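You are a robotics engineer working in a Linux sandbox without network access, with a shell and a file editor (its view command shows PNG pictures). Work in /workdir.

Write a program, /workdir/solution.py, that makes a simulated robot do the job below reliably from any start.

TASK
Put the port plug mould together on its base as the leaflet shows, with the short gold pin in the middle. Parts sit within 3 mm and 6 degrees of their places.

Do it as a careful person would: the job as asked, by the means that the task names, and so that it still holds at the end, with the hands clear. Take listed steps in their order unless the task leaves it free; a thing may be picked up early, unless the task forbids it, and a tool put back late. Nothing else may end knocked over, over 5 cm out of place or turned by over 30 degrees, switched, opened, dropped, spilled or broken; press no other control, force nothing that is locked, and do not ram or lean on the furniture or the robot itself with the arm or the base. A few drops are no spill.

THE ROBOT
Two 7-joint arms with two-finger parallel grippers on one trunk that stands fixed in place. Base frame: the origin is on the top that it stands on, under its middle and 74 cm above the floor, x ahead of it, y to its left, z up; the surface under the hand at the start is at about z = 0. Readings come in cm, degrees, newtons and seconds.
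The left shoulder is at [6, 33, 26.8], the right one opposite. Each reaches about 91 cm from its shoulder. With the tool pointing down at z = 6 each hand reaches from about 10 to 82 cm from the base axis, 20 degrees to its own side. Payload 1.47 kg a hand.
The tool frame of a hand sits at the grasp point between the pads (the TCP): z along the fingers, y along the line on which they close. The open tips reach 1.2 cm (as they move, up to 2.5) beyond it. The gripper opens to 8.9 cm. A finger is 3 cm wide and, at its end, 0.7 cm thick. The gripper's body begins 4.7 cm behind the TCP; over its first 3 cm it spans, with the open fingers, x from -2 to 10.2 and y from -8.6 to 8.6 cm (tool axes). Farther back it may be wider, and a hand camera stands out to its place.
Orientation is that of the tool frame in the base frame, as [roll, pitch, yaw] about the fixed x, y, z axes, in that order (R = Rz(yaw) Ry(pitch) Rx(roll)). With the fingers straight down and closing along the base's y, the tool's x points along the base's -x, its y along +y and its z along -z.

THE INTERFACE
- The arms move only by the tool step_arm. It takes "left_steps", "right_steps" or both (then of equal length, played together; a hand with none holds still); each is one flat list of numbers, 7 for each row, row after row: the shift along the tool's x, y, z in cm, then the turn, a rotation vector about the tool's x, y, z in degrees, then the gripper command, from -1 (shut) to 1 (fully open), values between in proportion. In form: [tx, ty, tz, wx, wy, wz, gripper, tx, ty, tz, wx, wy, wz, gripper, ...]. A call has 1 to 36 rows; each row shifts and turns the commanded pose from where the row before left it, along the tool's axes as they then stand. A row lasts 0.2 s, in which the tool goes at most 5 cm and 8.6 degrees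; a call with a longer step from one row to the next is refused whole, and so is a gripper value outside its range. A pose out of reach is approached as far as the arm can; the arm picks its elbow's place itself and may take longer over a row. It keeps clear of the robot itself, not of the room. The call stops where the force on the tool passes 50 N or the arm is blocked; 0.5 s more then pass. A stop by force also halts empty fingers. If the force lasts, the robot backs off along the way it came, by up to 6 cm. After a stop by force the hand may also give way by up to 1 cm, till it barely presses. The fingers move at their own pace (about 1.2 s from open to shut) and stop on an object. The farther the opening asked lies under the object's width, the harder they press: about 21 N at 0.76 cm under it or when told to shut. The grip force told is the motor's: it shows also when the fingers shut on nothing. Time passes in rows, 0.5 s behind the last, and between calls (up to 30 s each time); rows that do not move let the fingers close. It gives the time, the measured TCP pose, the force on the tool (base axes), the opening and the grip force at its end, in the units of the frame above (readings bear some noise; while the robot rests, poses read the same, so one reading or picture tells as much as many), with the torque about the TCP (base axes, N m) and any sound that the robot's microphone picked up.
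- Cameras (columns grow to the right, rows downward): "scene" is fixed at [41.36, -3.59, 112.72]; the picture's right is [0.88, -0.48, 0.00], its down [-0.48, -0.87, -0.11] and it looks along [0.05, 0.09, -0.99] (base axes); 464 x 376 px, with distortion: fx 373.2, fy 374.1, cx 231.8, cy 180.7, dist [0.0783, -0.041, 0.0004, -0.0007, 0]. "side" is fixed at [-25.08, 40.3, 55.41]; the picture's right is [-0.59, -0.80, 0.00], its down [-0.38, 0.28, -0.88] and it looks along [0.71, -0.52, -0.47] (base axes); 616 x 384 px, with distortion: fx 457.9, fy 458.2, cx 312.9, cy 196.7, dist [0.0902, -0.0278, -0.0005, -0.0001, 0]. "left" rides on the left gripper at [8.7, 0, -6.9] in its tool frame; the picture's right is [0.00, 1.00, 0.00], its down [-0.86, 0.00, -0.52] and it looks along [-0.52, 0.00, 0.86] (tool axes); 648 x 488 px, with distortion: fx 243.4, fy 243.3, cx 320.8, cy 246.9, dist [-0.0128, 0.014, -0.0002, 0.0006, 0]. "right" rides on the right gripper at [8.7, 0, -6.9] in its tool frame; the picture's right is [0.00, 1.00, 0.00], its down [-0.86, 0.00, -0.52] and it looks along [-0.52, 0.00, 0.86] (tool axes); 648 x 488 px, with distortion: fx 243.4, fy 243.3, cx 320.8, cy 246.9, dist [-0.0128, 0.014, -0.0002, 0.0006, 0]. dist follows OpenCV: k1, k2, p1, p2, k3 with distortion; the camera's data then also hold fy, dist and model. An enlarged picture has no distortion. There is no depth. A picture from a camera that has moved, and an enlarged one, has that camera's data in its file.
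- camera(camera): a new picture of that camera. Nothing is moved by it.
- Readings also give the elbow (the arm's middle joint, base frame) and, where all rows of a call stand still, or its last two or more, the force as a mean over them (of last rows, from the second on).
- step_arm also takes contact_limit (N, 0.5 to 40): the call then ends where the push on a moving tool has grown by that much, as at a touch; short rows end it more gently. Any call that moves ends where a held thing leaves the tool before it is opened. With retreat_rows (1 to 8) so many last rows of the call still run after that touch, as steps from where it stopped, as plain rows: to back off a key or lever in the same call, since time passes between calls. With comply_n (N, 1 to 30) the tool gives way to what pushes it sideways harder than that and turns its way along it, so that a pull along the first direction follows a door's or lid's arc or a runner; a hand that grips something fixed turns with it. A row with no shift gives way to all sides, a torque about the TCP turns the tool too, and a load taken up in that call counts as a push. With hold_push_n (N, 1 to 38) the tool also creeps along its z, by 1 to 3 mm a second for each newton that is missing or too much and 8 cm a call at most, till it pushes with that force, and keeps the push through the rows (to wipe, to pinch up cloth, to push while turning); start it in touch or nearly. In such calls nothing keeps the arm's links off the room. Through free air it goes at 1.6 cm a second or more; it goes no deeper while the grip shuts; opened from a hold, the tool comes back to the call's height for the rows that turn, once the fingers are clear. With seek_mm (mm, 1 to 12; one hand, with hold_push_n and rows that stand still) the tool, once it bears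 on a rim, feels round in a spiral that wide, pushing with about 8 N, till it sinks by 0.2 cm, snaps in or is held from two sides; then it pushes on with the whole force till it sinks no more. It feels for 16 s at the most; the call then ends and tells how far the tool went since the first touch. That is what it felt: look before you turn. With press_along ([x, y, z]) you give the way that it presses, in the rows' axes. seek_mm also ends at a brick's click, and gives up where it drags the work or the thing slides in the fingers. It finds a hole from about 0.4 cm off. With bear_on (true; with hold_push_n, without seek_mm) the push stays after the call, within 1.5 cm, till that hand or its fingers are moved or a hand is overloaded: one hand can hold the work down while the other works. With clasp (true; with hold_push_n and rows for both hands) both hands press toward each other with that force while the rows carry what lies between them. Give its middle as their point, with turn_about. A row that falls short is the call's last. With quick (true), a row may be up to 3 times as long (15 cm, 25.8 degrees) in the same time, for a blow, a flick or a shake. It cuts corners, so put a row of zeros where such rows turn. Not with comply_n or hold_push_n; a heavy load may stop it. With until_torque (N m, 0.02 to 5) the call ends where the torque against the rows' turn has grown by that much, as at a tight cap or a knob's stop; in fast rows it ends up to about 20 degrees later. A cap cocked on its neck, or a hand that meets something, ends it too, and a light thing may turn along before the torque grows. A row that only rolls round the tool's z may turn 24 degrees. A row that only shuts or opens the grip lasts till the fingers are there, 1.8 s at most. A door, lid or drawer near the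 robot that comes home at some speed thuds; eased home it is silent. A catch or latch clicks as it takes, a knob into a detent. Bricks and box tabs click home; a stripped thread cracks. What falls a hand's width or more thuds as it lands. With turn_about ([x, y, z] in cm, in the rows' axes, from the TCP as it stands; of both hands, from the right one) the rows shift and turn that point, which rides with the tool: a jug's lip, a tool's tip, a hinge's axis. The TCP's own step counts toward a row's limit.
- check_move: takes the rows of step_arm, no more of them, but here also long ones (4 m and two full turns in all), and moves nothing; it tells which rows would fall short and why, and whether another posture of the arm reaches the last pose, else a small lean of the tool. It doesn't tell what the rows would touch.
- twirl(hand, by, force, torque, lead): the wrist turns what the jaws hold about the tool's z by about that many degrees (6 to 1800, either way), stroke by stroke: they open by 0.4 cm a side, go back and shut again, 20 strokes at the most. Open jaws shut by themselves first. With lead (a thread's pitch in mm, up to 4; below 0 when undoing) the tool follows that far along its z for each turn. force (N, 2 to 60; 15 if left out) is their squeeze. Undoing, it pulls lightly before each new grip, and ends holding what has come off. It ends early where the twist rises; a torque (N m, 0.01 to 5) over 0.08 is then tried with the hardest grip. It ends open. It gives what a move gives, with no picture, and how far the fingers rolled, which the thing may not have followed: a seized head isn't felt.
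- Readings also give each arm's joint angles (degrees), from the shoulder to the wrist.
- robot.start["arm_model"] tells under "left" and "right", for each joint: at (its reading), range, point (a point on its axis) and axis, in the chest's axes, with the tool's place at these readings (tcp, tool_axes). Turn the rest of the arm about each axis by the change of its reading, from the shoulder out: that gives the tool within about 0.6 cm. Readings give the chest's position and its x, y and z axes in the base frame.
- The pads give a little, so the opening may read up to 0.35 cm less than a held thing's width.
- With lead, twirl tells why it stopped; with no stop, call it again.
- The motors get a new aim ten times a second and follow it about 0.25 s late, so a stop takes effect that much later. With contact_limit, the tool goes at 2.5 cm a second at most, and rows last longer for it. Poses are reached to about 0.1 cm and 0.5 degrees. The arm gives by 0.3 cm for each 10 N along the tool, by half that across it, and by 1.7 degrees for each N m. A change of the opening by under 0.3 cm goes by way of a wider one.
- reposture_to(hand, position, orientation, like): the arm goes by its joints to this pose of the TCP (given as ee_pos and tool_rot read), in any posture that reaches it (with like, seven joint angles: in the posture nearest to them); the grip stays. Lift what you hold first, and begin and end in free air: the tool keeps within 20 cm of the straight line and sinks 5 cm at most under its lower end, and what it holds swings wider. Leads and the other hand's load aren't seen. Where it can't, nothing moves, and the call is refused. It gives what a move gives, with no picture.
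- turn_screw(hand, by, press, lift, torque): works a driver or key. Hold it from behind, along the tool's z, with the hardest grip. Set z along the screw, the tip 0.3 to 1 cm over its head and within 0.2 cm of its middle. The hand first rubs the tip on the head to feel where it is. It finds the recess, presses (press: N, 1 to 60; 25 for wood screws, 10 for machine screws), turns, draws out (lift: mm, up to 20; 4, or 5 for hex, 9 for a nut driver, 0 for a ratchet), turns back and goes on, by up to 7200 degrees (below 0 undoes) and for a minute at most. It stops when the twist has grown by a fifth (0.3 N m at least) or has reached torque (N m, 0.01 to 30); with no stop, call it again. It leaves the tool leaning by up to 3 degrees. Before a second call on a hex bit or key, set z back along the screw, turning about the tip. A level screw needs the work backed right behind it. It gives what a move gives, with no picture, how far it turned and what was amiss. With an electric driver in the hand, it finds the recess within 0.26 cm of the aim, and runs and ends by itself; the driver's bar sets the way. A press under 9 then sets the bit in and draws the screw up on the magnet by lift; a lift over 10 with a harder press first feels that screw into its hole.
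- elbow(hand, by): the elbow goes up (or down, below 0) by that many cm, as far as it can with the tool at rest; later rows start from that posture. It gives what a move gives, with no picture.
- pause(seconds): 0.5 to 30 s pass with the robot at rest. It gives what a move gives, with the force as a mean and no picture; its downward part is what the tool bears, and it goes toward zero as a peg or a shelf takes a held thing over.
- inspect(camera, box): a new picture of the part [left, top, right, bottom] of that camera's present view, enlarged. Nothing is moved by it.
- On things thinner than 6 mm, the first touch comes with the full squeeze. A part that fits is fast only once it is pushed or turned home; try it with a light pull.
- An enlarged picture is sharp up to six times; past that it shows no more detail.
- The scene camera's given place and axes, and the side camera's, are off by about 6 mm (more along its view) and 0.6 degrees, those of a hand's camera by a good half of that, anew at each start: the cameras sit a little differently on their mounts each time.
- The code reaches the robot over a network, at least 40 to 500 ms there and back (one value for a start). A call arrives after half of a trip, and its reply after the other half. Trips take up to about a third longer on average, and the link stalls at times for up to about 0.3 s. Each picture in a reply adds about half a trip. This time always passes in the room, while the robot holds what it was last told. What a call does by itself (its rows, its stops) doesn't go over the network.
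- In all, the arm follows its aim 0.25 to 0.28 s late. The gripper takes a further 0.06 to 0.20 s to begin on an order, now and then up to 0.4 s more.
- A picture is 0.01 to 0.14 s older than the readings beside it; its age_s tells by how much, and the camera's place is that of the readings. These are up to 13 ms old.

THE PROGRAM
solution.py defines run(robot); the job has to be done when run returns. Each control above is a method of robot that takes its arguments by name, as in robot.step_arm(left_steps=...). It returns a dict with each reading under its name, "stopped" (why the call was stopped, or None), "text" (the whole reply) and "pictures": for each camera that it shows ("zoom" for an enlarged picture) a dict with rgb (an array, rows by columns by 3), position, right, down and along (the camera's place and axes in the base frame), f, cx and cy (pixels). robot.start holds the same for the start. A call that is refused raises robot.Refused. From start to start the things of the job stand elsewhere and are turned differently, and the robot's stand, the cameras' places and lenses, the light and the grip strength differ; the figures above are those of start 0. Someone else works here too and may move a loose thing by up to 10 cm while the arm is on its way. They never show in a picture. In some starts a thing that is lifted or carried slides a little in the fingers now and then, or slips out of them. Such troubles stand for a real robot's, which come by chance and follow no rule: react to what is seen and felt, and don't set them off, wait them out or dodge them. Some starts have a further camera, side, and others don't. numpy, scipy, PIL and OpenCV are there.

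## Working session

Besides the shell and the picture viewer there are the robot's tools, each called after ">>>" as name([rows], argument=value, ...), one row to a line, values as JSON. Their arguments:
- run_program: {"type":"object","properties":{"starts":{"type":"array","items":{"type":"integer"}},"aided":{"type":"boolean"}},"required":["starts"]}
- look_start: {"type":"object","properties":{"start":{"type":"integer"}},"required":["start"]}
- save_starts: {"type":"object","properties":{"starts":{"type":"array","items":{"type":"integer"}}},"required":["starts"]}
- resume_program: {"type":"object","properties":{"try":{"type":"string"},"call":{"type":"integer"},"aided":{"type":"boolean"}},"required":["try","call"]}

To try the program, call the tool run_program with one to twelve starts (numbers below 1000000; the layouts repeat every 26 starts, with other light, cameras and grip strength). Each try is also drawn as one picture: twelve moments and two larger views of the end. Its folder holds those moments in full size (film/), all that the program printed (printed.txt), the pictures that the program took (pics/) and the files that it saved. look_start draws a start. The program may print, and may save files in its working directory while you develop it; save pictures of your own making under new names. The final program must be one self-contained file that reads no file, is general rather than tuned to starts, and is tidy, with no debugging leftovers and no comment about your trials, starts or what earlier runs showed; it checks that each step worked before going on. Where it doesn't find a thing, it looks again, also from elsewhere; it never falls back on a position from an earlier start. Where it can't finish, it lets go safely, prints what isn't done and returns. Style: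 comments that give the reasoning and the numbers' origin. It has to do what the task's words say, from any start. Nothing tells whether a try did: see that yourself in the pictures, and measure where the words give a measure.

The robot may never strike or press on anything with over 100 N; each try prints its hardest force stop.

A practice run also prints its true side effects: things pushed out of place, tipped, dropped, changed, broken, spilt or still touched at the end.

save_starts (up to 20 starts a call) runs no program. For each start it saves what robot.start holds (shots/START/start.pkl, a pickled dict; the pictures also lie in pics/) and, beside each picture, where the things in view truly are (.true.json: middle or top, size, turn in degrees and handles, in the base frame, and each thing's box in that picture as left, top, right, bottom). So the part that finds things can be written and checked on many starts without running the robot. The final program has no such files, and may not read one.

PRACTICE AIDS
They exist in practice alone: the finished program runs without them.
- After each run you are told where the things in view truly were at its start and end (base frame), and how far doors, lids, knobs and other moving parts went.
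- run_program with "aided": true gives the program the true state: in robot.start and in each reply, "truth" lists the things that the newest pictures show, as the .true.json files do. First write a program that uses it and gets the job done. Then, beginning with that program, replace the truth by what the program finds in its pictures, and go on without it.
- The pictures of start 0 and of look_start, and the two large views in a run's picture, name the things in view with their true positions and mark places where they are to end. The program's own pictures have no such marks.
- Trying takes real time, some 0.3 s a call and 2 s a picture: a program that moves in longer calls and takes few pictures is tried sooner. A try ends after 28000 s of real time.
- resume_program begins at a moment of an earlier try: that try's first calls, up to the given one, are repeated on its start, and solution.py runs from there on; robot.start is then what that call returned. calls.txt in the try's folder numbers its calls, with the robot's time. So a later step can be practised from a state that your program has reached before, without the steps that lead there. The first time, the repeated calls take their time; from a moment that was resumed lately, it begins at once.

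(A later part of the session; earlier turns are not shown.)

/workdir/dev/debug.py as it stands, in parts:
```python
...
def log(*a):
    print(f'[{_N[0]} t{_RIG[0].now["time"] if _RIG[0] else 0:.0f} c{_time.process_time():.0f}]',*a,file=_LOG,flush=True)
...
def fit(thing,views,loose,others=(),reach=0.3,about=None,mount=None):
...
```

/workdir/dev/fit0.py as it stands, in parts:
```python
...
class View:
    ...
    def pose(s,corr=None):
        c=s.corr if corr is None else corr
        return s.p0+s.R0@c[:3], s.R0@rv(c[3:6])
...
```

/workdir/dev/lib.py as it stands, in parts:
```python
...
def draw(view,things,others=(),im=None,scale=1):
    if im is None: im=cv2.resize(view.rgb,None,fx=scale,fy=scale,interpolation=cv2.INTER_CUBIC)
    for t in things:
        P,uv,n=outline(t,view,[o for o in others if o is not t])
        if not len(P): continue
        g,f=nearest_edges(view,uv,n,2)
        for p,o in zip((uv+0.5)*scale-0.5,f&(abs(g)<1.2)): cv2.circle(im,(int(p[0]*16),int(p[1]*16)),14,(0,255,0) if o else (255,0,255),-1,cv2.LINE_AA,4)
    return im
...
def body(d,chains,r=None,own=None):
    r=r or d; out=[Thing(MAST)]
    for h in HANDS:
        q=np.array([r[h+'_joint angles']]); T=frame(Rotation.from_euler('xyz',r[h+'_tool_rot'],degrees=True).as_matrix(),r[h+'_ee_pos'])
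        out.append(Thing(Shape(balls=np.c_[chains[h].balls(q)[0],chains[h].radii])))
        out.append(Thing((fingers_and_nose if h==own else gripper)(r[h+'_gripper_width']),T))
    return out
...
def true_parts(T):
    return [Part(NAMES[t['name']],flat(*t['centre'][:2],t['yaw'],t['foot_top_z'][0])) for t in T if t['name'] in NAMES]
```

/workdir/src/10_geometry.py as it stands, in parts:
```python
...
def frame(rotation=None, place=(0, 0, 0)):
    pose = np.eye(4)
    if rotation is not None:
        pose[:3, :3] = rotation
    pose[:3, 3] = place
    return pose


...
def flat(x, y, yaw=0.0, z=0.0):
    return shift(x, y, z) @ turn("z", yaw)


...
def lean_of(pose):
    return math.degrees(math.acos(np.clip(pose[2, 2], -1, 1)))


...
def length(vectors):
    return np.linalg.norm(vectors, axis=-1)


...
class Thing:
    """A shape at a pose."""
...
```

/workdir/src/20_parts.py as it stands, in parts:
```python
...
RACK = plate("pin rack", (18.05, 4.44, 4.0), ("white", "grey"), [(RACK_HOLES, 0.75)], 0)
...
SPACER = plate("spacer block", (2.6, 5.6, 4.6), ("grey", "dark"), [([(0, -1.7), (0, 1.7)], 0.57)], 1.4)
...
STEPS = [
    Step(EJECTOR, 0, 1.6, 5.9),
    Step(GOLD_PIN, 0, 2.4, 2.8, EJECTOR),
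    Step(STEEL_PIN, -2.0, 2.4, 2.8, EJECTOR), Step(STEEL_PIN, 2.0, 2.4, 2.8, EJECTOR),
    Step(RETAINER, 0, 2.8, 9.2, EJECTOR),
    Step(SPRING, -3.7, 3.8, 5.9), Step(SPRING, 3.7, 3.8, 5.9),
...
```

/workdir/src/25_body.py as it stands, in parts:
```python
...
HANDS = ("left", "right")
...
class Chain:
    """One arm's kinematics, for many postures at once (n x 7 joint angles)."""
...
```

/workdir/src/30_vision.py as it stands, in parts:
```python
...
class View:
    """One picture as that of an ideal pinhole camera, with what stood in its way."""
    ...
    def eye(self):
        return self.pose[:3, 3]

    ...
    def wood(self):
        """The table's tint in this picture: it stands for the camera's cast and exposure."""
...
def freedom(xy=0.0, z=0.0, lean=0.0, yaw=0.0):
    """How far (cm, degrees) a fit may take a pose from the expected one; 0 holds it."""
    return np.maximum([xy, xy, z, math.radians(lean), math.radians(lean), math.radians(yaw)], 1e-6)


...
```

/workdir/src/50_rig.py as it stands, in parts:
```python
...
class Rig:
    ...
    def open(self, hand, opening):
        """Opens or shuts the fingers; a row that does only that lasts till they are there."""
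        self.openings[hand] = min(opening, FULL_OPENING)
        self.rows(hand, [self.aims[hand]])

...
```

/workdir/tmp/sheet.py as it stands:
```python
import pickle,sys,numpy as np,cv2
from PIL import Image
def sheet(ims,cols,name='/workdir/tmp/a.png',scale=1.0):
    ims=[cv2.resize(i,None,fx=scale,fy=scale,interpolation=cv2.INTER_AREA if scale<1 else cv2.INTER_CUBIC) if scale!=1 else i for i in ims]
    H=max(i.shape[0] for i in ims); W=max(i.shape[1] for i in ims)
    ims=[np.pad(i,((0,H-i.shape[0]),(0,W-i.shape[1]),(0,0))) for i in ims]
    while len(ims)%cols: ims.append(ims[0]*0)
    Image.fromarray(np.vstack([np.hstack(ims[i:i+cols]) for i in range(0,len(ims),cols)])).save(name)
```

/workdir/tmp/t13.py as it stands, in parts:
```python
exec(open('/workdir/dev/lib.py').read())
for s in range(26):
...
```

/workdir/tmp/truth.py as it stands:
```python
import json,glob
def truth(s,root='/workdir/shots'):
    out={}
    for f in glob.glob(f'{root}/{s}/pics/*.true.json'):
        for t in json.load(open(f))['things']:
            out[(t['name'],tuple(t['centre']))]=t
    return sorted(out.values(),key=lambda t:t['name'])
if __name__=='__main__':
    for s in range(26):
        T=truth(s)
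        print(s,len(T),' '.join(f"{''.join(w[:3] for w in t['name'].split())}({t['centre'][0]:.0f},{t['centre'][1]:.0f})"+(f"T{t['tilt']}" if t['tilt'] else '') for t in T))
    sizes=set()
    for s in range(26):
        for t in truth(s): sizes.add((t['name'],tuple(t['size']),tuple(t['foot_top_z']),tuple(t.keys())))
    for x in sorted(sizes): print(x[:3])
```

```bash
cd /workdir && df -h . | tail -1; du -sh runs/*; grep -B1 "SETBACK" runs/008_start16/log.txt | grep -v "^--" | cut -c1-170; ls runs/008_start16/pics | wc -l; ls runs/008_start16/fits/*.pkl | wc -l;  ls runs/008_start16/pics | sed -n '9,30p'; head -20 runs/008_start16/calls.txt
```

```text
/dev/vda        252G  1.9G   80G   3% /
7.5M	runs/003_start22
29M	runs/004_start22
43M	runs/005_start22
33M	runs/006_start5
22M	runs/007_start0
233M	runs/008_start16
4.9M	runs/009_start16
[166 t166 c21] fit core_insert [166] (25.39,5.43,0.00 yaw-0.0 lean0.0) d [-0.05 -0.04 -0.  ] [-0. -0. -0.] share 0.56 n50
[166 t166 c21] SETBACK the sprue bush has been moved
[304 t293 c32] fit sprue_bush [304] (43.31,6.83,0.00 yaw-0.0 lean0.0) d [-0.03 -0.02  0.  ] [-0.  0. -0.] share 0.93 n42
[304 t293 c32] SETBACK the sprue bush has been moved
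[333 t314 c35] fit core_insert [333] (25.04,5.35,-0.00 yaw0.0 lean0.0) d [ 0.02 -0.02  0.  ] [ 0.  0. -0.] share 0.92 n74
[333 t314 c35] SETBACK the core insert has been moved
[367 t336 c38] fit ejector_pin [367] (35.00,1.68,2.60 yaw29.7 lean0.0) d [ 0.01 -0.01  0.  ] [-0. -0. -0.] share 0.62 n50
[367 t336 c38] SETBACK the ejector pin is not where it was
[404 t367 c42] fit ejector_pin [404] (34.96,1.68,2.60 yaw29.7 lean0.0) d [ 0.07 -0.01  0.  ] [-0. -0. -0.] share 0.58 n50
[404 t367 c42] SETBACK the ejector pin is not where it was
[436 t389 c44] fit ejector_pin [436] (34.97,1.69,2.60 yaw29.7 lean0.0) d [ 0.07 -0.01  0.  ] [-0. -0. -0.] share 0.66 n50
[436 t389 c45] SETBACK the ejector pin is not where it was
[468 t411 c47] fit ejector_pin [466] (34.95,1.69,2.60 yaw29.7 lean0.0) d [-0.04 -0.05  0.  ] [ 0. -0. -0.] share 0.84 n50
[468 t411 c47] SETBACK the core insert has been moved
[562 t538 c54] fit spring [562] (28.52,-15.13,0.00 yaw-0.0 lean0.0) d [ 0.03  0.03 -0.  ] [0. 0. 0.] share 0.58 n64
[562 t538 c54] SETBACK the spring is not where it was
[576 t558 c56] fit spring [576] (28.43,-15.27,-0.00 yaw-0.0 lean0.0) d [-0.05 -0.08 -0.  ] [ 0.  0. -0.] share 0.55 n64
[576 t558 c56] SETBACK the spring is not where it was
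[586 t567 c58] fit spring [583] (28.42,-15.21,0.00 yaw0.0 lean0.0) d [-0.01 -0.03 -0.  ] [ 0. -0.  0.] share 0.61 n64
[586 t567 c58] SETBACK the spacer block has been moved
[660 t630 c68] fit spring [660] (28.48,-15.14,0.00 yaw-0.0 lean0.0) d [-0.03  0.04 -0.  ] [ 0. -0.  0.] share 0.59 n64
[660 t630 c68] SETBACK the spring is not where it was
[672 t643 c70] fit spring [670] (28.49,-15.20,-0.00 yaw0.0 lean0.0) d [-0.04 -0.06  0.  ] [ 0. -0.  0.] share 0.69 n64
[672 t643 c70] SETBACK the ejector pin has been moved
[689 t662 c71] fit spring [689] (28.44,-15.20,-0.00 yaw-0.0 lean0.0) d [-0.06 -0.05 -0.  ] [ 0.  0. -0.] share 0.50 n64
[689 t662 c71] SETBACK the spring is not where it was
[694 t669 c72] rows l n1  (25.82,-7.43,30.98 yaw-124.6 lean9.9) off [-0.01 -0.03  0.06] [-0.08  0.06  0.06] F [0.4, 1.3, -0.5] w 7.08 q [ 61  -1   7 104  -8  83 -55] 
[694 t669 c74] SETBACK no way for the left arm
[696 t673 c74] rows l n1  (25.82,-7.43,30.98 yaw-124.6 lean9.9) off [-0.01 -0.03  0.06] [-0.08  0.06  0.06] F [-0.3, -0.9, 0.0] w 7.08 q [ 61  -1   7 104  -8  83 -55] 
[696 t673 c76] SETBACK no way for the left arm
[704 t688 c78] fit spacer_block [704] (-6.18,-9.36,-0.00 yaw67.8 lean0.0) d [-0.01  0.02 -0.  ] [-0.    0.   -2.75] share 0.50 n94
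[704 t688 c78] SETBACK the spacer block is not where it was
[726 t726 c83] fit spacer_block [726] (-6.19,-9.36,-0.00 yaw67.6 lean0.0) d [-0.03  0.04 -0.  ] [ 0.   -0.    2.52] share 0.54 n94
[726 t726 c83] SETBACK the spacer block is not where it was
[748 t761 c88] fit spacer_block [748] (-6.19,-9.39,-0.00 yaw67.5 lean0.0) d [ 0.04  0.02 -0.  ] [-0.   -0.    1.83] share 0.51 n94
[748 t761 c88] SETBACK the spacer block is not where it was
[749 t762 c88] rows l n1  (-6.89,-11.58,19.89 yaw-111.2 lean15.3) off [-0.02  0.05 -0.01] [ 0.28 -0.11  0.11] F [-0.3, 0.5, 0.5] w 7.08 q [ 62  19  51 104 -14  80   6] 
[749 t762 c90] SETBACK no way for the left arm
[750 t766 c90] rows l n1  (-6.89,-11.58,19.89 yaw-111.2 lean15.3) off [-0.02  0.05 -0.01] [ 0.28 -0.11  0.11] F [0.3, 0.4, -0.4] w 7.08 q [ 62  19  51 104 -14  80   6] 
[750 t766 c93] SETBACK no way for the left arm
[854 t905 c101] fit ejector_pin [854] (35.11,1.73,2.60 yaw29.7 lean0.0) d [-0.05 -0.05  0.  ] [ 0.  0. -0.] share 0.64 n50
[854 t905 c101] SETBACK the core insert has been moved
[871 t930 c104] fit core_insert [871] (25.18,5.37,0.00 yaw0.0 lean0.0) d [0.04 0.05 0.  ] [ 0. -0.  0.] share 0.91 n74
[871 t930 c104] SETBACK the ejector pin has been moved
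[896 t963 c107] fit core_insert [896] (25.20,5.36,0.00 yaw0.0 lean0.0) d [-0.04 -0.01  0.  ] [ 0. -0.  0.] share 0.86 n74
[896 t963 c107] SETBACK the core insert has been moved
[1010 t1132 c112] fit sprue_bush [1010] (43.27,6.82,0.00 yaw0.0 lean0.0) d [-0.04 -0.01  0.  ] [ 0. -0. -0.] share 0.87 n76
[1010 t1132 c112] SETBACK the sprue bush is not where it was
1168
580
005_zoom.json
005_zoom.png
008_zoom.json
008_zoom.png
010_zoom.json
010_zoom.png
012_zoom.json
012_zoom.png
015_zoom.json
015_zoom.png
017_zoom.json
017_zoom.png
019_left.json
019_left.png
020_zoom.json
020_zoom.png
021_zoom.json
021_zoom.png
023_zoom.json
023_zoom.png
024_zoom.json
024_zoom.png
1 5.9 s reposture_to
2 6.8 s step_arm
3 9.1 s reposture_to
4 9.3 s inspect
5 11.3 s reposture_to
6 11.6 s inspect
7 14.0 s reposture_to
8 14.2 s inspect
9 15.7 s reposture_to
10 15.9 s inspect
11 18.5 s reposture_to
12 18.7 s inspect
13 20.4 s reposture_to
14 20.6 s inspect
15 22.6 s reposture_to
16 22.8 s camera
17 23.3 s inspect
18 23.7 s inspect
19 24.3 s inspect
20 24.9 s inspect
```

```bash
cd /workdir && cat >> dev/lib.py <<'E'
import json
class Run:
    """views of a debug run, by call number"""
    def __init__(s,path):
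        s.path=path=glob.glob(f'/workdir/runs/{path}*')[0]; n=int(path.split('start')[1])
        s.start=pickle.load(open(f'/workdir/shots/{n%26}/start.pkl','rb')); s.chains={h:Chain(s.start,h) for h in HANDS}
        pics=[f for f in sorted(glob.glob(path+'/pics/*.png'),key=lambda f:int(os.path.basename(f).split('_')[0])) if not os.path.basename(f).startswith('000_')]
        pk=sorted(glob.glob(path+'/fits/*.pkl')); s.pics={int(os.path.basename(p)[:4]):f for p,f in zip(pk,pics)}
        s.first={c:View(s.picture(f'{path}/pics/000_{c}.png'),np.eye(4),[]) for c in ('left','right','scene')}
    def picture(s,f):
        d=json.load(open(f[:-3]+'json')); d['rgb']=np.array(Image.open(f).convert('RGB')); return d
    def view(s,n):
        cam,r,mount=pickle.load(open(f'{s.path}/fits/{n:04d}.pkl','rb'))[:3]
        v=View(s.picture(s.pics[n]),mount,body(s.start,s.chains,r,cam),s.first[cam].wood[:2]); v.r=r; v.cam=cam
        v.tool=frame(Rotation.from_euler('xyz',r[cam+'_tool_rot'],degrees=True).as_matrix(),r[cam+'_ee_pos']) if cam in HANDS else None
        return v
E
cat > tmp/show.py <<'E'
import sys,glob,numpy as np
sys.path.insert(0,'/workdir/tmp')
from sheet import sheet
from PIL import Image
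run=glob.glob(f'/workdir/runs/{sys.argv[1]}*')[0]; ims=[]
for n in sys.argv[2:]:
    fs=sorted(glob.glob(f'{run}/fits/{int(n):04d}_*.jpg'))
    if fs: ims.append(np.array(Image.open(fs[-1])))
    else:
        import os
        pics=[f for f in sorted(glob.glob(run+'/pics/*.png'),key=lambda f:int(os.path.basename(f).split('_')[0])) if not os.path.basename(f).startswith('000_')]
        pk=[int(os.path.basename(p)[:4]) for p in sorted(glob.glob(run+'/fits/*.pkl'))]
        ims.append(np.array(Image.open(pics[pk.index(int(n))]).convert('RGB')))
c=1 if len(ims)==1 else 2 if len(ims)<5 else 3 if len(ims)<10 else 4
sheet(ims,c,scale={1:1.3,2:0.9,3:0.7,4:0.55}[c])
E
python3 tmp/show.py 008 162 163 164 367 404 436 562 689 704 1010 333 166
```

```text
(no output)
```

View /workdir/tmp/a.png

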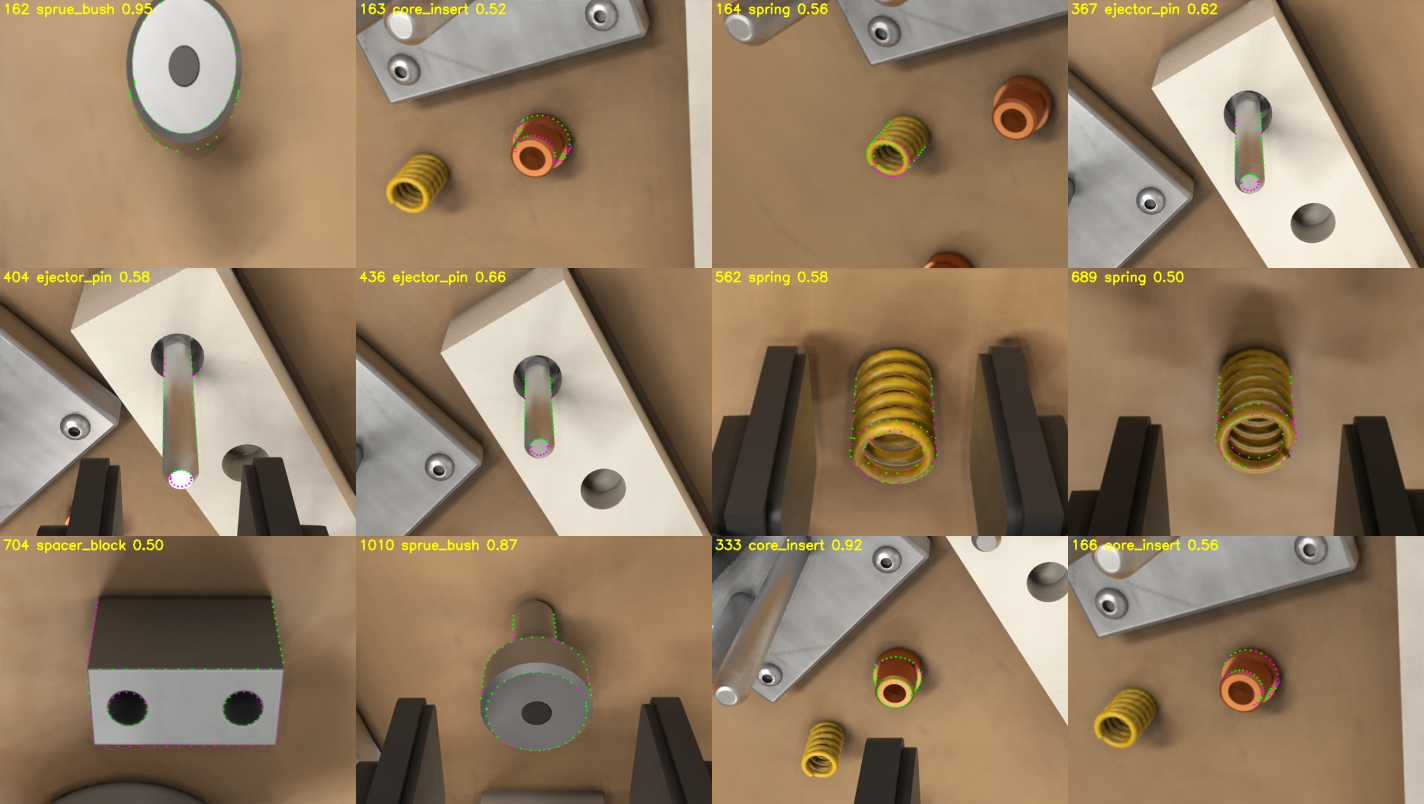

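```bash
cd /workdir && grep -E "=== step|gripped|weight|lowered|seated|hold \[|tool went|stopped in row 3" runs/008_start16/log.txt | grep -v "rows " | cut -c1-140
```

```text
[110 t89 c18] === step ejector plate left 0 (71.10,25.77,-0.00 yaw119.1 lean0.0)
[127 t114 c19] gripped ejector plate 5.61 27.5
[130 t118 c19] weight ejector plate [0.2, -0.3, -1.9] [0.02, 0.03, -0.02]
[131 t118 c19] hold [ 0.04 -0.1   2.42] [-0.21 -0.55  0.08]
[133 t124 c19] hold [ 0.14 -0.02  2.52] [-0.3  -0.55  0.11]
[139 t130 c20] hold [ 0.12 -0.03  2.46] [-0.28 -0.52  0.08]
[149 t144 c20] lowered ejector plate (0.06,-0.05,2.99 yaw-0.1 lean0.2) want 1.6 stopped in row 20 (left hand): the force on the tool changed
[151 t144 c20]   reply {"left joints allow a turn about the tool's z of": [250.0, -90.0], 'the left tool went since the first touch': [0.0, 
the left tool went since the first touch: [0.0, -0.09, -0.07]
stopped in row 3 (left hand): it sank and bears again, or is held from two sides; the commanded pose is now the measured one
[152 t152 c20] lowered ejector plate (0.11,-0.02,1.46 yaw-0.5 lean0.3) want 1.6 stopped in row 2 (left hand): the force on the tool changed 
[158 t162 c20] seated ejector plate (0.04,0.02,1.48 yaw-0.4 lean0.0) 0.9166666666666666
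[158 t162 c20] === step gold pin left 0 (31.24,-0.26,2.60 yaw29.7 lean0.0)
[238 t217 c27] === step gold pin right 0 (31.24,-0.26,2.60 yaw29.7 lean0.0)
[257 t242 c29] gripped gold pin 0.81 27.9
[260 t246 c29] weight gold pin [-0.7, 0.1, -0.6] [-0.02, 0.0, 0.01]
[261 t246 c29] hold [0.02 0.01 6.32] [   0.     -0.62 -164.78]
[263 t250 c29] hold [0.22 0.   6.29] [  -3.2    -0.24 -164.74]
[269 t258 c29] hold [0.02 0.   6.27] [   0.32   -0.68 -164.77]
[279 t269 c29] lowered gold pin (0.22,0.08,2.33 yaw164.3 lean0.3) want 2.4 stopped in row 7 (right hand): the force on the tool changed by a
[285 t279 c29] seated gold pin (0.21,0.05,2.37 yaw-0.5 lean0.0) 0.675
[298 t289 c31] === step ejector pin right 0 (34.99,1.69,2.60 yaw29.7 lean0.0)
[328 t311 c34] === step ejector pin right 0 (34.99,1.69,2.60 yaw29.7 lean0.0)
[362 t332 c38] === step ejector pin right 0 (34.99,1.69,2.60 yaw29.7 lean0.0)
[394 t354 c41] === step ejector pin right 0 (34.95,1.75,2.60 yaw29.7 lean0.0)
[431 t385 c44] === step ejector pin right 0 (35.00,1.70,2.60 yaw29.7 lean0.0)
[463 t407 c47] === step ejector pin right 0 (35.00,1.75,2.60 yaw29.7 lean0.0)
[496 t429 c50] === step retainer plate left 0 (61.36,49.01,0.00 yaw82.1 lean0.0)
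[512 t453 c50] gripped retainer plate 5.6 27.4
[515 t457 c50] weight retainer plate [0.2, -0.3, -1.3] [-0.01, -0.02, 0.03]
[516 t457 c50] hold [0.01 0.02 2.43] [  -0.16    0.12 -179.79]
[518 t461 c51] hold [0.04 0.01 2.41] [  -0.25    0.14 -179.81]
[524 t468 c51] hold [0.04 0.   2.42] [  -0.26    0.17 -179.8 ]
[534 t476 c51]   reply {"left joints allow a turn about the tool's z of": [250.0, -100.0], 'stopped in row 31 (left hand)': "the force on th
[534 t483 c51] lowered retainer plate (0.05,-0.01,3.76 yaw179.7 lean0.1) want 2.8 stopped in row 31 (left hand): the force on the tool chang
[536 t483 c51]   reply {"left joints allow a turn about the tool's z of": [250.0, -100.0], 'the left tool went since the first touch': [-0.0
the left tool went since the first touch: [-0.04, -0.02, -0.25]
[537 t503 c51] lowered retainer plate (0.07,0.05,2.42 yaw178.8 lean0.4) want 2.8 stopped in row 1 (left hand): the force on the tool changed
[543 t513 c51] seated retainer plate (-0.02,0.03,2.75 yaw-0.7 lean0.0) 0.9655172413793104
[546 t515 c52] === step spring left 0 (28.32,-15.24,0.00 yaw-0.0 lean0.0)
[566 t544 c55] === step spring left 0 (28.43,-15.15,0.00 yaw0.0 lean0.0)
[580 t563 c57] === step spring left 0 (28.43,-15.18,0.00 yaw-0.0 lean0.0)
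[645 t611 c67] === step spring left 0 (28.43,-15.18,0.00 yaw-0.0 lean0.0)
[667 t639 c69] === step spring left 0 (28.54,-15.14,-0.00 yaw0.0 lean0.0)
[678 t648 c71] === step spring left 0 (28.54,-15.14,-0.00 yaw0.0 lean0.0)
[693 t666 c72] === step spacer block left -15 (-6.09,-9.20,-0.00 yaw67.6 lean0.0)
[695 t672 c74] === step spacer block left -15 (-6.09,-9.20,-0.00 yaw67.6 lean0.0)
[697 t676 c77] === step spacer block left -15 (-6.09,-9.20,-0.00 yaw67.6 lean0.0)
[717 t705 c81] === step spacer block left -15 (-5.99,-9.32,-0.00 yaw68.1 lean0.0)
[737 t739 c86] === step spacer block left -15 (-5.97,-9.32,0.00 yaw68.7 lean0.0)
[763 t785 c96] === step core plate left 0 (54.77,15.92,0.00 yaw52.4 lean0.0)
[778 t806 c97] gripped core plate 5.6 28.2
[781 t810 c97] weight core plate [0.2, -0.3, -4.6] [0.03, -0.01, -0.03]
[782 t810 c97] hold [0.12 0.03 2.48] [ -0.11   0.01 179.95]
[784 t814 c97] hold [ 0.18 -0.01  2.51] [ -0.15  -0.06 179.97]
[790 t819 c97] hold [ 0.11 -0.01  2.49] [   0.17    0.07 -179.99]
[800 t828 c98]   reply {"left joints allow a turn about the tool's z of": [260.0, -100.0], 'stopped in row 31 (left hand)': "the force on th
[800 t836 c98] lowered core plate (0.03,0.00,5.95 yaw179.9 lean0.1) want 6.2 stopped in row 31 (left hand): the force on the tool changed by
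[804 t842 c98] seated core plate (0.00,0.02,5.95 yaw-0.0 lean0.0) 0.9146919431279621
[804 t842 c99] === step core insert left 0 (16.18,5.13,-0.00 yaw-0.0 lean0.0)
[820 t863 c100] gripped core insert 1.64 28.1
[823 t867 c100] weight core insert [-0.1, -0.1, 0.0] [0.0, -0.02, -0.02]
[824 t867 c100] hold [ 0.01 -0.07  3.71] [   0.03    0.41 -164.6 ]
[826 t870 c100] hold [-0.04 -0.02  3.7 ] [  -0.74    0.44 -164.61]
[829 t873 c100] hold [ 0.   -0.04  3.7 ] [  -0.56    0.46 -164.61]
[839 t885 c100] lowered core insert (-1.94,0.18,7.72 yaw164.5 lean0.3) want 7.2 stopped in row 12 (left hand): the force on the tool changed
[841 t885 c100]   reply {"left joints allow a turn about the tool's z of": [260.0, -100.0], 'the left tool went since the first touch': [-0.
the left tool went since the first touch: [-0.17, 0.13, -0.82]
stopped in row 3 (left hand): it sank and bears again, or is held from two sides; the commanded pose is now the measured one
[842 t891 c100] lowered core insert (-1.97,0.05,6.89 yaw164.6 lean0.3) want 7.2 stopped in row 1 (left hand): the force on the tool changed 
[848 t899 c100] seated core insert (-2.06,0.07,7.08 yaw-0.0 lean0.0) 0.6567164179104478
[848 t899 c100] === step core insert left 0 (25.23,5.44,0.00 yaw0.0 lean0.0)
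[866 t923 c103] === step core insert left 0 (25.23,5.41,0.00 yaw0.0 lean0.0)
[891 t957 c107] === step core insert left 0 (25.24,5.37,-0.00 yaw0.0 lean0.0)
[908 t981 c109] === step cavity plate left 0 (46.75,37.39,-0.00 yaw158.8 lean0.0)
[923 t1004 c109] gripped cavity plate 5.57 27.8
[926 t1007 c109] weight cavity plate [0.8, 0.9, -3.9] [0.0, 0.01, 0.0]
[927 t1007 c109] hold [ 0.04 -0.11  2.64] [ 0.29  0.08 -0.04]
[929 t1012 c110] hold [ 0.09 -0.06  2.59] [0.25 0.02 0.12]
[935 t1017 c110] hold [ 0.07 -0.01  2.64] [0.23 0.02 0.14]
[943 t1025 c110] lowered cavity plate (0.05,0.01,10.86 yaw-0.3 lean0.0) want 8.0 stopped in row 6 (left hand): the force on the tool changed
[945 t1025 c110]   reply {"left joints allow a turn about the tool's z of": [300.0, -100.0], 'the left tool went since the first touch': [0.
the left tool went since the first touch: [0.04, 0.12, 0.0]
stopped in row 3 (left hand): it sank and bears again, or is held from two sides; the commanded pose is now the measured one
[946 t1035 c110] lowered cavity plate (-0.01,-0.05,7.70 yaw0.3 lean0.2) want 8.0 stopped in row 2 (left hand): the force on the tool changed
[952 t1042 c110] seated cavity plate (0.01,-0.05,7.70 yaw0.2 lean0.0) 0.9122807017543859
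[952 t1042 c110] === step cover plate right 0 (33.46,28.64,-0.00 yaw17.8 lean0.0)
[969 t1068 c111] gripped cover plate 5.58 27.8
[972 t1072 c111] weight cover plate [-0.7, 0.3, -2.7] [0.01, -0.04, 0.0]
[973 t1072 c111] hold [0.01 0.02 2.43] [  0.01  -0.12 179.81]
[975 t1076 c111] hold [-0.08 -0.    2.35] [ -0.1   -0.16 179.83]
[981 t1081 c111] hold [ 0.01 -0.03  2.38] [ -0.02  -0.21 179.8 ]
[991 t1091 c111] lowered cover plate (0.09,-0.00,10.96 yaw-179.9 lean0.3) want 10.2 stopped in row 6 (right hand): the force on the tool cha
[993 t1091 c111]   reply {"right joints allow a turn about the tool's z of": [200.0, -220.0], 'the right tool went since the first touch': [
the right tool went since the first touch: [-0.08, -0.04, -0.15]
[994 t1110 c111] lowered cover plate (0.17,-0.02,9.78 yaw-178.5 lean0.3) want 10.2 stopped in row 1 (right hand): the force on the tool chan
[1000 t1117 c111] seated cover plate (0.21,-0.02,9.90 yaw0.3 lean0.0) 0.9631578947368421
[1000 t1117 c112] === step sprue bush right 0 (43.38,6.99,-0.00 yaw0.0 lean0.0)
```

```bash
cd /workdir && grep -m1 -A0 "stopped in row 20" runs/008_start16/log.txt | sed 's/.*stopped in row 20/row 20/' | head -1; sed -n '/^\[926 /,/^\[944 /p' runs/008_start16/log.txt | grep -E "fit" | cut -c1-150; python3 tmp/show.py 008 138 139 261 268 274 523 789 790 829 934 935 939
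```

```text
row 20 (left hand)': "the force on the tool changed by as much as was asked; the commanded pose now lies on the row's line, as far along as the tool got"}
[927 t1007 c109] fit cavity_plate [927] (46.79,37.44,14.39 yaw158.9 lean0.0) d [ 0.07  0.09 -0.01] [ 0.05 -0.1   0.1 ] share 0.88 n179
[929 t1012 c110] fit cavity_plate [929] (34.75,14.19,14.51 yaw-135.1 lean0.0) d [ 0.07 -0.01  0.04] [-0.07  0.01 -0.16] share 0.86 n179
[934 t1017 c110] fit base [934] (34.73,14.17,0.09 yaw-134.8 lean0.0) d [ 0.03 -0.01  0.01] [ 0.   -0.    0.01] share 0.92 n37
[935 t1017 c110] fit cavity_plate [935] (34.76,14.18,13.06 yaw-135.1 lean0.0) d [ 0.01 -0.05 -0.04] [-0.01 -0.01 -0.02] share 0.87 n179
[940 t1021 c110] fit base [940] (34.73,14.17,0.09 yaw-134.8 lean0.0) d [ 0.03 -0.01  0.01] [ 0.   -0.    0.02] share 0.94 n36
[952 t1042 c110] fit cavity_plate [952] (34.67,14.20,7.78 yaw-134.6 lean0.0) d [-0.02 -0.02 -0.22] [-0.    0.    0.24] share 0.91 n171
[957 t1051 c110] fit cover_plate [957] (33.34,28.48,-0.00 yaw17.7 lean0.0) d [-0.13 -0.16 -0.  ] [ 0.   -0.   -0.07] share 0.99 n187
[958 t1051 c110] fit cover_plate [958] (33.29,28.49,-0.00 yaw17.8 lean0.0) d [ 0.01 -0.05 -0.  ] [ 0.   -0.   -0.01] share 0.94 n188
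[963 t1061 c111] fit cover_plate [963] (33.25,28.46,-0.00 yaw17.8 lean0.0) d [-0.04 -0.04  0.  ] [ 0.   -0.    0.02] share 0.92 n190
[968 t1066 c111] fit cover_plate [968] (33.24,28.45,0.00 yaw17.8 lean0.0) d [-0.01 -0.01  0.  ] [-0.    0.   -0.02] share 0.92 n190
[973 t1072 c111] fit cover_plate [973] (33.18,28.45,14.52 yaw17.6 lean0.0) d [ 0.04 -0.01 -0.03] [ 0.01 -0.11 -0.21] share 0.94 n174
[975 t1076 c111] fit cover_plate [975] (34.64,14.10,15.35 yaw45.2 lean0.4) d [-0.08 -0.04  0.08] [-0.03  0.07 -0.02] share 0.95 n174
[980 t1081 c111] fit base [980] (34.59,14.06,0.07 yaw-134.9 lean0.0) d [-0.12 -0.11 -0.01] [-0.    0.   -0.08] share 0.97 n31
[981 t1081 c111] fit cover_plate [981] (34.81,14.18,13.11 yaw45.1 lean0.2) d [ 0.05  0.08 -0.03] [ 0.06 -0.02  0.04] share 0.96 n174
[986 t1085 c111] fit base [986] (34.59,14.06,0.08 yaw-134.9 lean0.0) d [-0.12 -0.12  0.  ] [ 0.   -0.   -0.04] share 0.90 n31
[1000 t1117 c111] fit cover_plate [1000] (34.55,14.04,9.99 yaw-134.6 lean0.0) d [-0.03 -0.03 -0.21] [-0.    0.    0.28] share 0.96 n190
[1003 t1121 c112] fit pin_rack [1003] (29.12,-1.65,-0.00 yaw29.7 lean0.0) d [-0.15 -0.21  0.  ] [ 0.   -0.   -0.01] share 0.95 n189
[1003 t1121 c112] fit ejector_pin [1003] (27.24,-2.73,2.60 yaw29.7 lean0.0) d [-0.04  0.03  0.  ] [-0. -0.  0.] share 0.62 n50
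[1004 t1121 c112] fit ejector_pin [1004] (27.18,-2.75,2.60 yaw29.7 lean0.0) d [0.01 0.02 0.  ] [-0. -0. -0.] share 0.76 n50
[1004 t1121 c112] fit sprue_bush [1003] (43.38,6.86,-0.00 yaw-0.0 lean0.0) d [-0.   -0.13 -0.  ] [ 0.  0. -0.] share 0.90 n63
[1004 t1121 c112] fit ejector_pin [1003] (35.01,1.69,2.60 yaw29.7 lean0.0) d [-0.09 -0.03  0.  ] [ 0. -0.  0.] share 0.70 n50
[1005 t1121 c112] fit sprue_bush [1005] (43.31,6.83,-0.00 yaw0.0 lean0.0) d [0.02 0.03 0.  ] [ 0. -0.  0.] share 0.97 n63
[1010 t1132 c112] fit sprue_bush [1010] (43.27,6.82,0.00 yaw0.0 lean0.0) d [-0.04 -0.01  0.  ] [ 0. -0. -0.] share 0.87 n76
[1014 t1137 c113] fit sprue_bush [1014] (2.78,-11.30,0.00 yaw0.0 lean0.0) d [-0.07  0.11  0.  ] [-0. -0.  0.] share 0.23 n84
[1017 t1140 c113] fit sprue_bush [1017] (1.19,-9.47,-0.00 yaw-0.0 lean0.0) d [ 0.04 -0.1  -0.  ] [ 0.  0. -0.] share 0.19 n83
[1018 t1140 c113] fit sprue_bush [1018] (35.03,-50.27,0.00 yaw0.0 lean0.0) d [0. 0. 0.] [0. 0. 0.] share 0.00 n0
[1019 t1140 c113] fit sprue_bush [1019] (31.40,-54.12,0.00 yaw0.0 lean0.0) d [0. 0. 0.] [0. 0. 0.] share 0.00 n0
[1022 t1143 c113] fit sprue_bush [1022] (-0.01,-9.84,0.00 yaw0.0 lean0.0) d [-0.16 -0.15  0.  ] [ 0. -0.  0.] share 0.23 n84
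[1023 t1143 c113] fit sprue_bush [1023] (11.63,-18.92,-0.00 yaw-0.0 lean0.0) d [ 0.05  0.12 -0.  ] [-0.  0. -0.] share 0.21 n81
[1024 t1143 c113] fit sprue_bush [1024] (33.16,-52.63,0.00 yaw0.0 lean0.0) d [ 0.01 -0.01  0.  ] [ 0. -0.  0.] share 0.00 n0
[1025 t1143 c113] fit sprue_bush [1025] (29.49,-57.65,-0.00 yaw-0.0 lean0.0) d [-0.03  0.1  -0.  ] [-0.  0. -0.] share 0.07 n85
[1026 t1143 c114] fit sprue_bush [1026] (31.57,-53.95,-0.00 yaw-0.0 lean0.0) d [-0.08  0.17 -0.  ] [-0. -0. -0.] share 0.00 n0
[1027 t1143 c114] fit sprue_bush [1027] (36.68,-50.49,0.00 yaw-0.0 lean0.0) d [-0.08 -0.02  0.  ] [ 0. -0. -0.] share 0.10 n48
[1028 t1143 c114] fit sprue_bush [1028] (11.56,-18.94,-0.00 yaw0.0 lean0.0) d [ 0.03 -0.13 -0.  ] [0. 0. 0.] share 0.16 n81
[1031 t1148 c114] fit sprue_bush [1031] (0.12,-9.68,0.00 yaw-0.0 lean0.0) d [-0.28 -0.04  0.  ] [ 0. -0. -0.] share 0.16 n83
[1032 t1148 c114] fit sprue_bush [1032] (11.00,-18.00,0.00 yaw0.0 lean0.0) d [-0.19 -0.11  0.  ] [ 0. -0.  0.] share 0.15 n81
[1033 t1148 c114] fit sprue_bush [1033] (0.62,-9.60,-0.00 yaw-0.0 lean0.0) d [ 0.05  0.05 -0.  ] [ 0.  0. -0.] share 0.13 n83
[1034 t1148 c114] fit sprue_bush [1034] (-27.88,-4.30,0.00 yaw-0.0 lean0.0) d [-0.03  0.15  0.  ] [-0. -0. -0.] share 0.16 n67Traceback (most recent call last):
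  File "/workdir/tmp/show.py", line 13, in <module>
    ims.append(np.array(Image.open(pics[pk.index(int(n))]).convert('RGB')))
                                        ~~~~~~~~^^^^^^^^
ValueError: 939 is not in list
```

View /workdir/tmp/a.png

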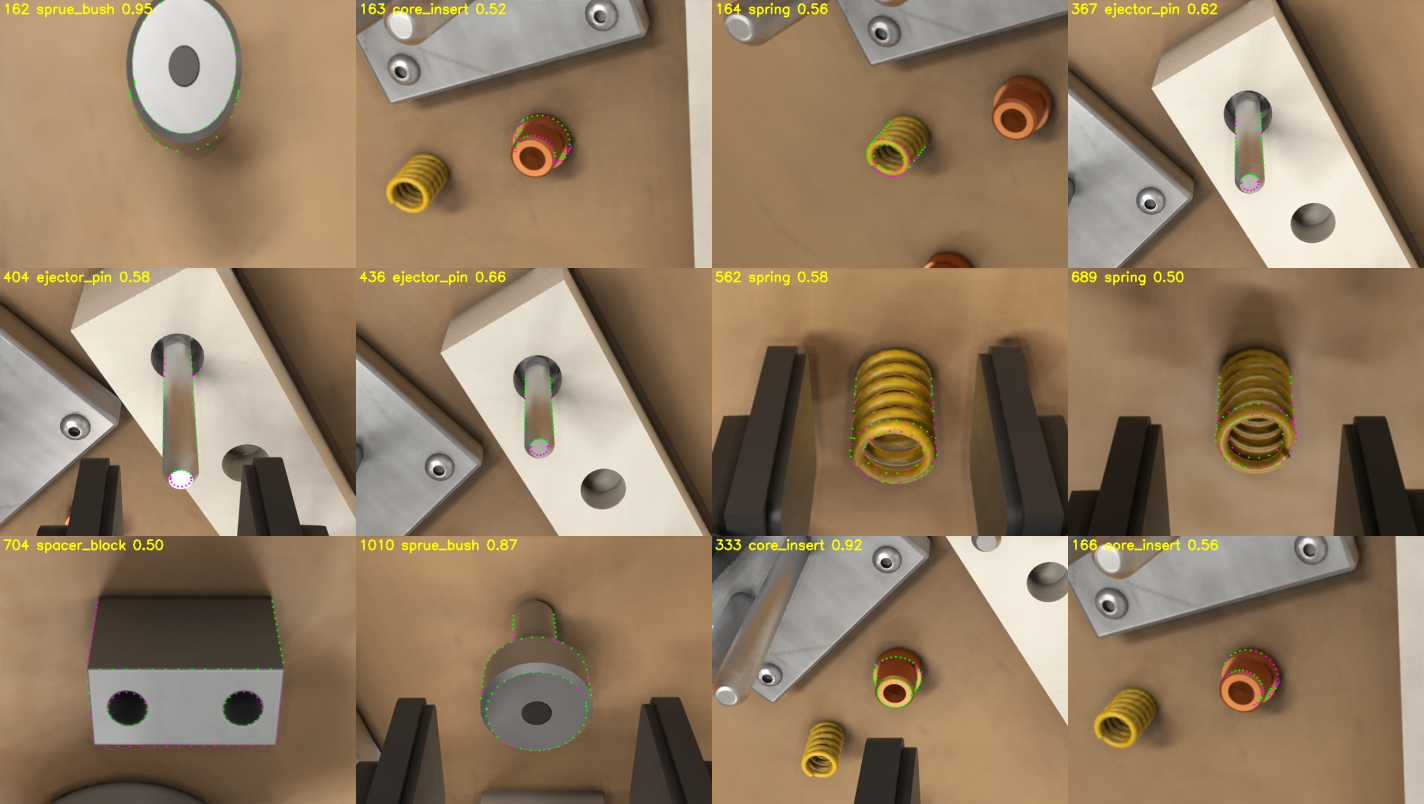

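```bash
cd /workdir && python3 tmp/show.py 008 138 139 261 268 274 523 789 790 829 934 935 285
```

```text
(no output)
```

View /workdir/tmp/a.png

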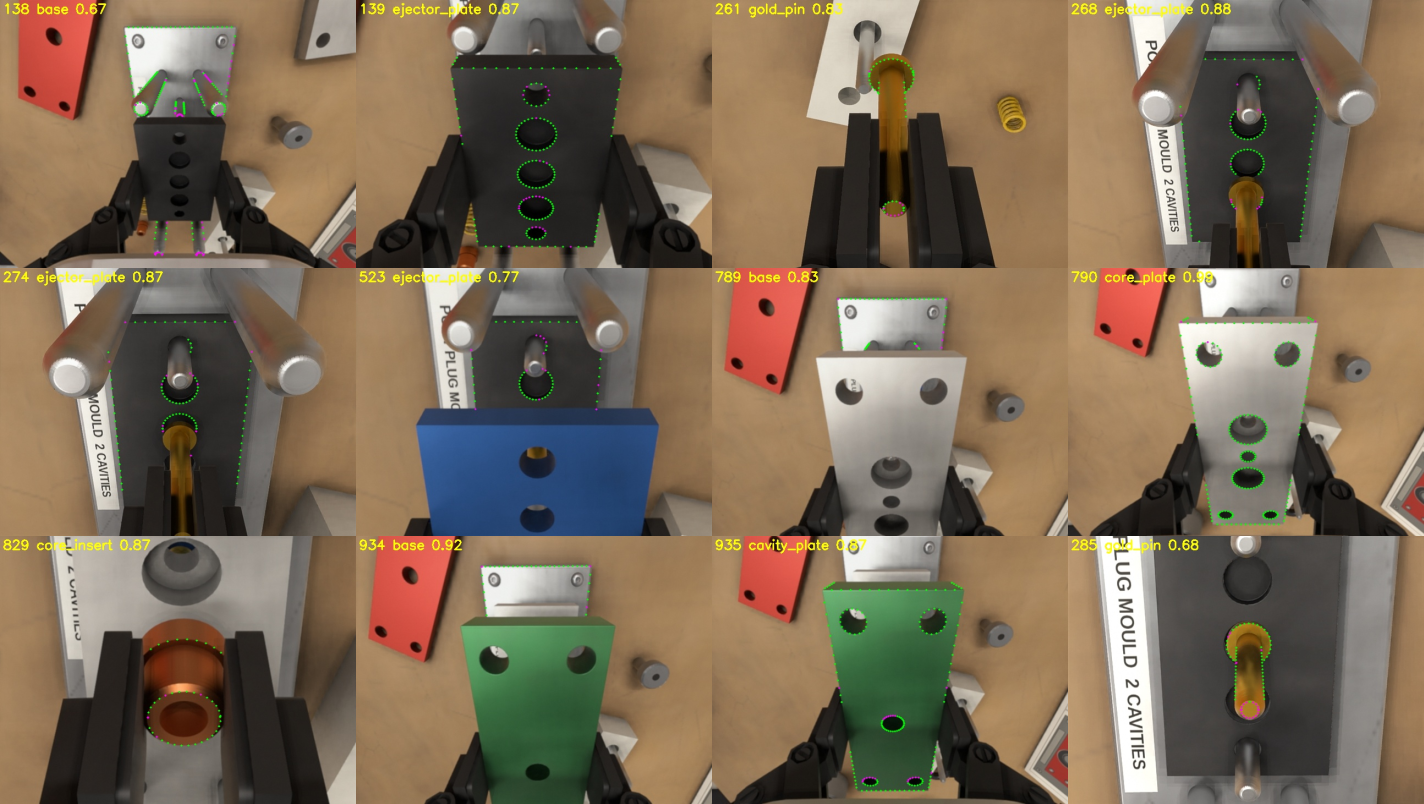

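```bash
cd /workdir && cat > tmp/t14.py <<'E'
exec(open('/workdir/dev/lib.py').read())
import re
R=Run('008'); T=true_parts(truth(16)); K={k.name.replace(' ','_'):k for k in [RACK]+[s.kind for s in STEPS]}
for l in open(R.path+'/log.txt'):
    m=re.match(r'\[\d+ .*fit (\w+) \[(\d+)\] \((.*?),(.*?),(.*?) yaw(.*?) lean.*share ([\d.]+) n(\d+)',l)
    if not m or m[1] not in('spacer_block','ejector_plate','retainer_plate','core_plate','cavity_plate','cover_plate','locating_ring','sprue_bush') or float(m[7])<0.45 or abs(float(m[5]))>0.01: continue
    v=R.view(int(m[2])); k=K[m[1]]; p=flat(float(m[3]),float(m[4]),float(m[6]))
    if length(v.eye-p[:3,3])>24: continue
    f=fit(Thing(k.shape,p),[v],freedom(xy=.5,z=.5,yaw=0 if k.round else 3))
    t=min([q for q in T if q.kind is k],key=lambda q:length(q.pose[:3,3]-p[:3,3]))
    print(m[2],v.cam,k.name,t.pose[:2,3],'dist %.0f'%length(v.eye-p[:3,3]),'fixed',(p-t.pose)[:2,3],m[7],'free',(f.pose-t.pose)[:3,3],'%.2f'%f.share)
E
export OMP_NUM_THREADS=1; python3 tmp/t14.py
```

```text
121 left ejector plate [71.  25.7] dist 15 fixed [0.05 0.06] 0.95 free [ 0.039  0.08  -0.037] 0.94
126 left ejector plate [71.  25.7] dist 13 fixed [0.02 0.07] 0.89 free [ 0.02   0.083 -0.021] 0.88
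506 left retainer plate [61.3 49. ] dist 15 fixed [0.07 0.01] 0.99 free [0.077 0.049 0.056] 1.00
511 left retainer plate [61.3 49. ] dist 14 fixed [ 0.04 -0.02] 0.66 free [0.048 0.045 0.071] 1.00
772 left core plate [54.7 15.8] dist 15 fixed [-0.01  0.09] 0.99 free [0.006 0.117 0.051] 0.98
777 left core plate [54.7 15.8] dist 14 fixed [0.   0.08] 0.90 free [0.021 0.111 0.058] 0.99
917 left cavity plate [46.6 37.3] dist 16 fixed [0.08 0.06] 0.94 free [ 0.072  0.056 -0.013] 0.92
922 left cavity plate [46.6 37.3] dist 14 fixed [0.08 0.06] 0.98 free [ 0.074  0.066 -0.022] 0.88
963 right cover plate [33.3 28.5] dist 14 fixed [-0.05 -0.04] 0.92 free [-0.047 -0.04   0.006] 0.93
968 right cover plate [33.3 28.5] dist 12 fixed [-0.06 -0.05] 0.92 free [-0.057 -0.048  0.023] 0.91
1010 right sprue bush [43.4  6.9] dist 17 fixed [-0.13 -0.08] 0.87 free [-0.102 -0.063  0.037] 0.86
```

```bash
cd /workdir && cat > tmp/t15.py <<'E'
exec(open('/workdir/dev/lib.py').read())
R=Run('008'); ims=[]
for n in (704,726,748):
    v=R.view(n); p=flat(-6.19,-9.36,67.7)
    f=fit(Thing(SPACER.shape,p),[v],freedom(xy=.5,z=.8,yaw=3,lean=1),reach=0.4)
    print(n,v.eye,length(v.eye-p[:3,3]),f.pose[:3,3],lean_of(f.pose),f.share,v.r['left_joint angles'],v.pose[:3,2]); ims.append(draw(v,[Thing(SPACER.shape,f.pose)]))
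sheet(ims,2)
E
export OMP_NUM_THREADS=1; python3 tmp/t15.py; grep "fit base \[.*,.*\]" runs/008_start16/log.txt | cut -c1-220
```

```text
704 [-10.92  -21.29   24.997] 28.099061227892687 [-6.176 -9.317 -0.229] 0.8846791304175735 0.8297872340425532 [62.2, 18.2, 50.5, 104.5, -14.1, 79.5, 5.4] [ 0.276  0.664 -0.694]
726 [-10.805 -21.41   25.088] 28.211763706034198 [-6.19  -9.323 -0.219] 0.875452390443386 0.8297872340425532 [62.0, 18.4, 50.7, 104.2, -14.1, 79.7, 5.8] [ 0.269  0.666 -0.696]
748 [-10.611 -21.465  24.965] 28.095420186383407 [-6.183 -9.336 -0.233] 0.8836403397805234 0.8404255319148937 [61.6, 18.9, 51.1, 103.9, -14.3, 80.1, 6.2] [ 0.263  0.673 -0.692]
[0 t0 c1] fit base [0] (34.42,15.31,0.00 yaw45.1 lean0.0) d [-0.08  0.11  0.  ] [ 0.  -0.   1.5] share 0.82 n420
[0 t0 c1] fit base [0] (37.29,18.19,-0.00 yaw45.2 lean0.0) d [ 0.02  0.1  -0.  ] [-0.    0.    1.52] share 0.30 n421
[0 t0 c1] fit base [0] (31.64,12.50,0.00 yaw45.0 lean0.0) d [-0.08  0.2   0.  ] [ 0.   -0.   -1.34] share 0.35 n420
[0 t0 c1] fit base [0] (34.63,14.59,0.00 yaw45.0 lean0.0) d [0.13 0.09 0.  ] [ 0.   -0.    1.37] share 0.83 n390
[0 t0 c1] fit base [0] (39.03,19.00,-0.00 yaw45.0 lean0.0) d [-0.24 -0.16 -0.  ] [ 0.   -0.    1.31] share 0.25 n383
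[0 t0 c1] fit base [0] (43.76,-29.03,-0.00 yaw45.7 lean0.0) d [ 0.22 -0.33 -0.  ] [0.   0.   2.06] share 0.33 n396
[0 t0 c2] fit base [0] (35.12,14.64,-0.00 yaw45.3 lean0.0) d [-0.07  0.07 -0.  ] [-0.   -0.   -1.02] share 0.70 n224
[0 t0 c2] fit base [0] (57.92,-3.94,-0.00 yaw46.2 lean0.0) d [-0.29  0.27 -0.  ] [-0.    0.   -0.19] share 0.24 n331
[0 t0 c2] fit base [0] (65.59,-3.57,0.00 yaw137.0 lean0.0) d [-0.1  0.2  0. ] [-0.    0.    0.67] share 0.24 n412
[0 t0 c2] fit base [0] (34.66,14.59,0.00 yaw44.5 lean0.0) d [0.46 0.19 0.  ] [-0.    0.    0.85] share 0.80 n361
[0 t0 c2] fit base [0] (57.85,-3.40,0.00 yaw47.4 lean0.0) d [ 0.35 -0.06  0.  ] [-0.    0.    1.02] share 0.31 n337
[0 t0 c2] fit base [0] (67.30,1.17,0.00 yaw8.5 lean0.0) d [ 0.   -0.05  0.  ] [-0.   -0.   -2.41] share 0.35 n374
[14 t20 c3] fit base [4, 6, 8, 10, 12, 14] (34.74,14.22,0.03 yaw-135.0 lean0.0) d [ 0.1  -0.38  0.03] [-0.    0.   -0.02] share 0.81 n2414 [-0.07  0.19 -0.8 ] [ 0.16 -0.08  0.09]
[14 t20 c3] fit base [4, 6, 8, 10, 12, 14] (34.73,14.22,0.05 yaw-135.0 lean0.0) d [-0.    0.    0.02] [-0.    0.   -0.03] share 0.81 n2414 [-0.06  0.22 -0.82] [ 0.2  -0.09  0.12]
[110 t89 c18] fit base [102, 104, 106, 108, 110] (34.60,14.13,0.08 yaw-135.0 lean0.0) d [-0.14 -0.09  0.03] [-0.    0.    0.05] share 0.80 n1908 [-0.25  0.01  0.33] [ 0.42 -0.08  0.2 ]
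[110 t89 c18] fit base [102, 104, 106, 108, 110] (34.59,14.13,0.11 yaw-135.1 lean0.0) d [-0.   -0.    0.03] [-0.    0.   -0.07] share 0.81 n1908 [-0.24  0.04  0.32] [ 0.46 -0.09  0.26]
[138 t130 c19] fit base [138] (34.69,14.23,0.10 yaw-135.0 lean0.0) d [ 0.09  0.1  -0.  ] [-0.    0.    0.06] share 0.67 n238
[144 t135 c20] fit base [144] (34.70,14.23,0.08 yaw-135.0 lean0.0) d [ 0.02  0.01 -0.02] [-0.  0.  0.] share 0.78 n201
[789 t819 c97] fit base [789] (34.71,14.17,0.08 yaw-134.9 lean0.0) d [ 0.01 -0.06 -0.  ] [-0.    0.    0.08] share 0.83 n53
[795 t824 c98] fit base [795] (34.71,14.18,0.08 yaw-134.9 lean0.0) d [-0.    0.    0.01] [-0.   -0.    0.06] share 0.79 n47
[934 t1017 c110] fit base [934] (34.73,14.17,0.09 yaw-134.8 lean0.0) d [ 0.03 -0.01  0.01] [ 0.   -0.    0.01] share 0.92 n37
[940 t1021 c110] fit base [940] (34.73,14.17,0.09 yaw-134.8 lean0.0) d [ 0.03 -0.01  0.01] [ 0.   -0.    0.02] share 0.94 n36
[980 t1081 c111] fit base [980] (34.59,14.06,0.07 yaw-134.9 lean0.0) d [-0.12 -0.11 -0.01] [-0.    0.   -0.08] share 0.97 n31
[986 t1085 c111] fit base [986] (34.59,14.06,0.08 yaw-134.9 lean0.0) d [-0.12 -0.12  0.  ] [ 0.   -0.   -0.04] share 0.90 n31
```

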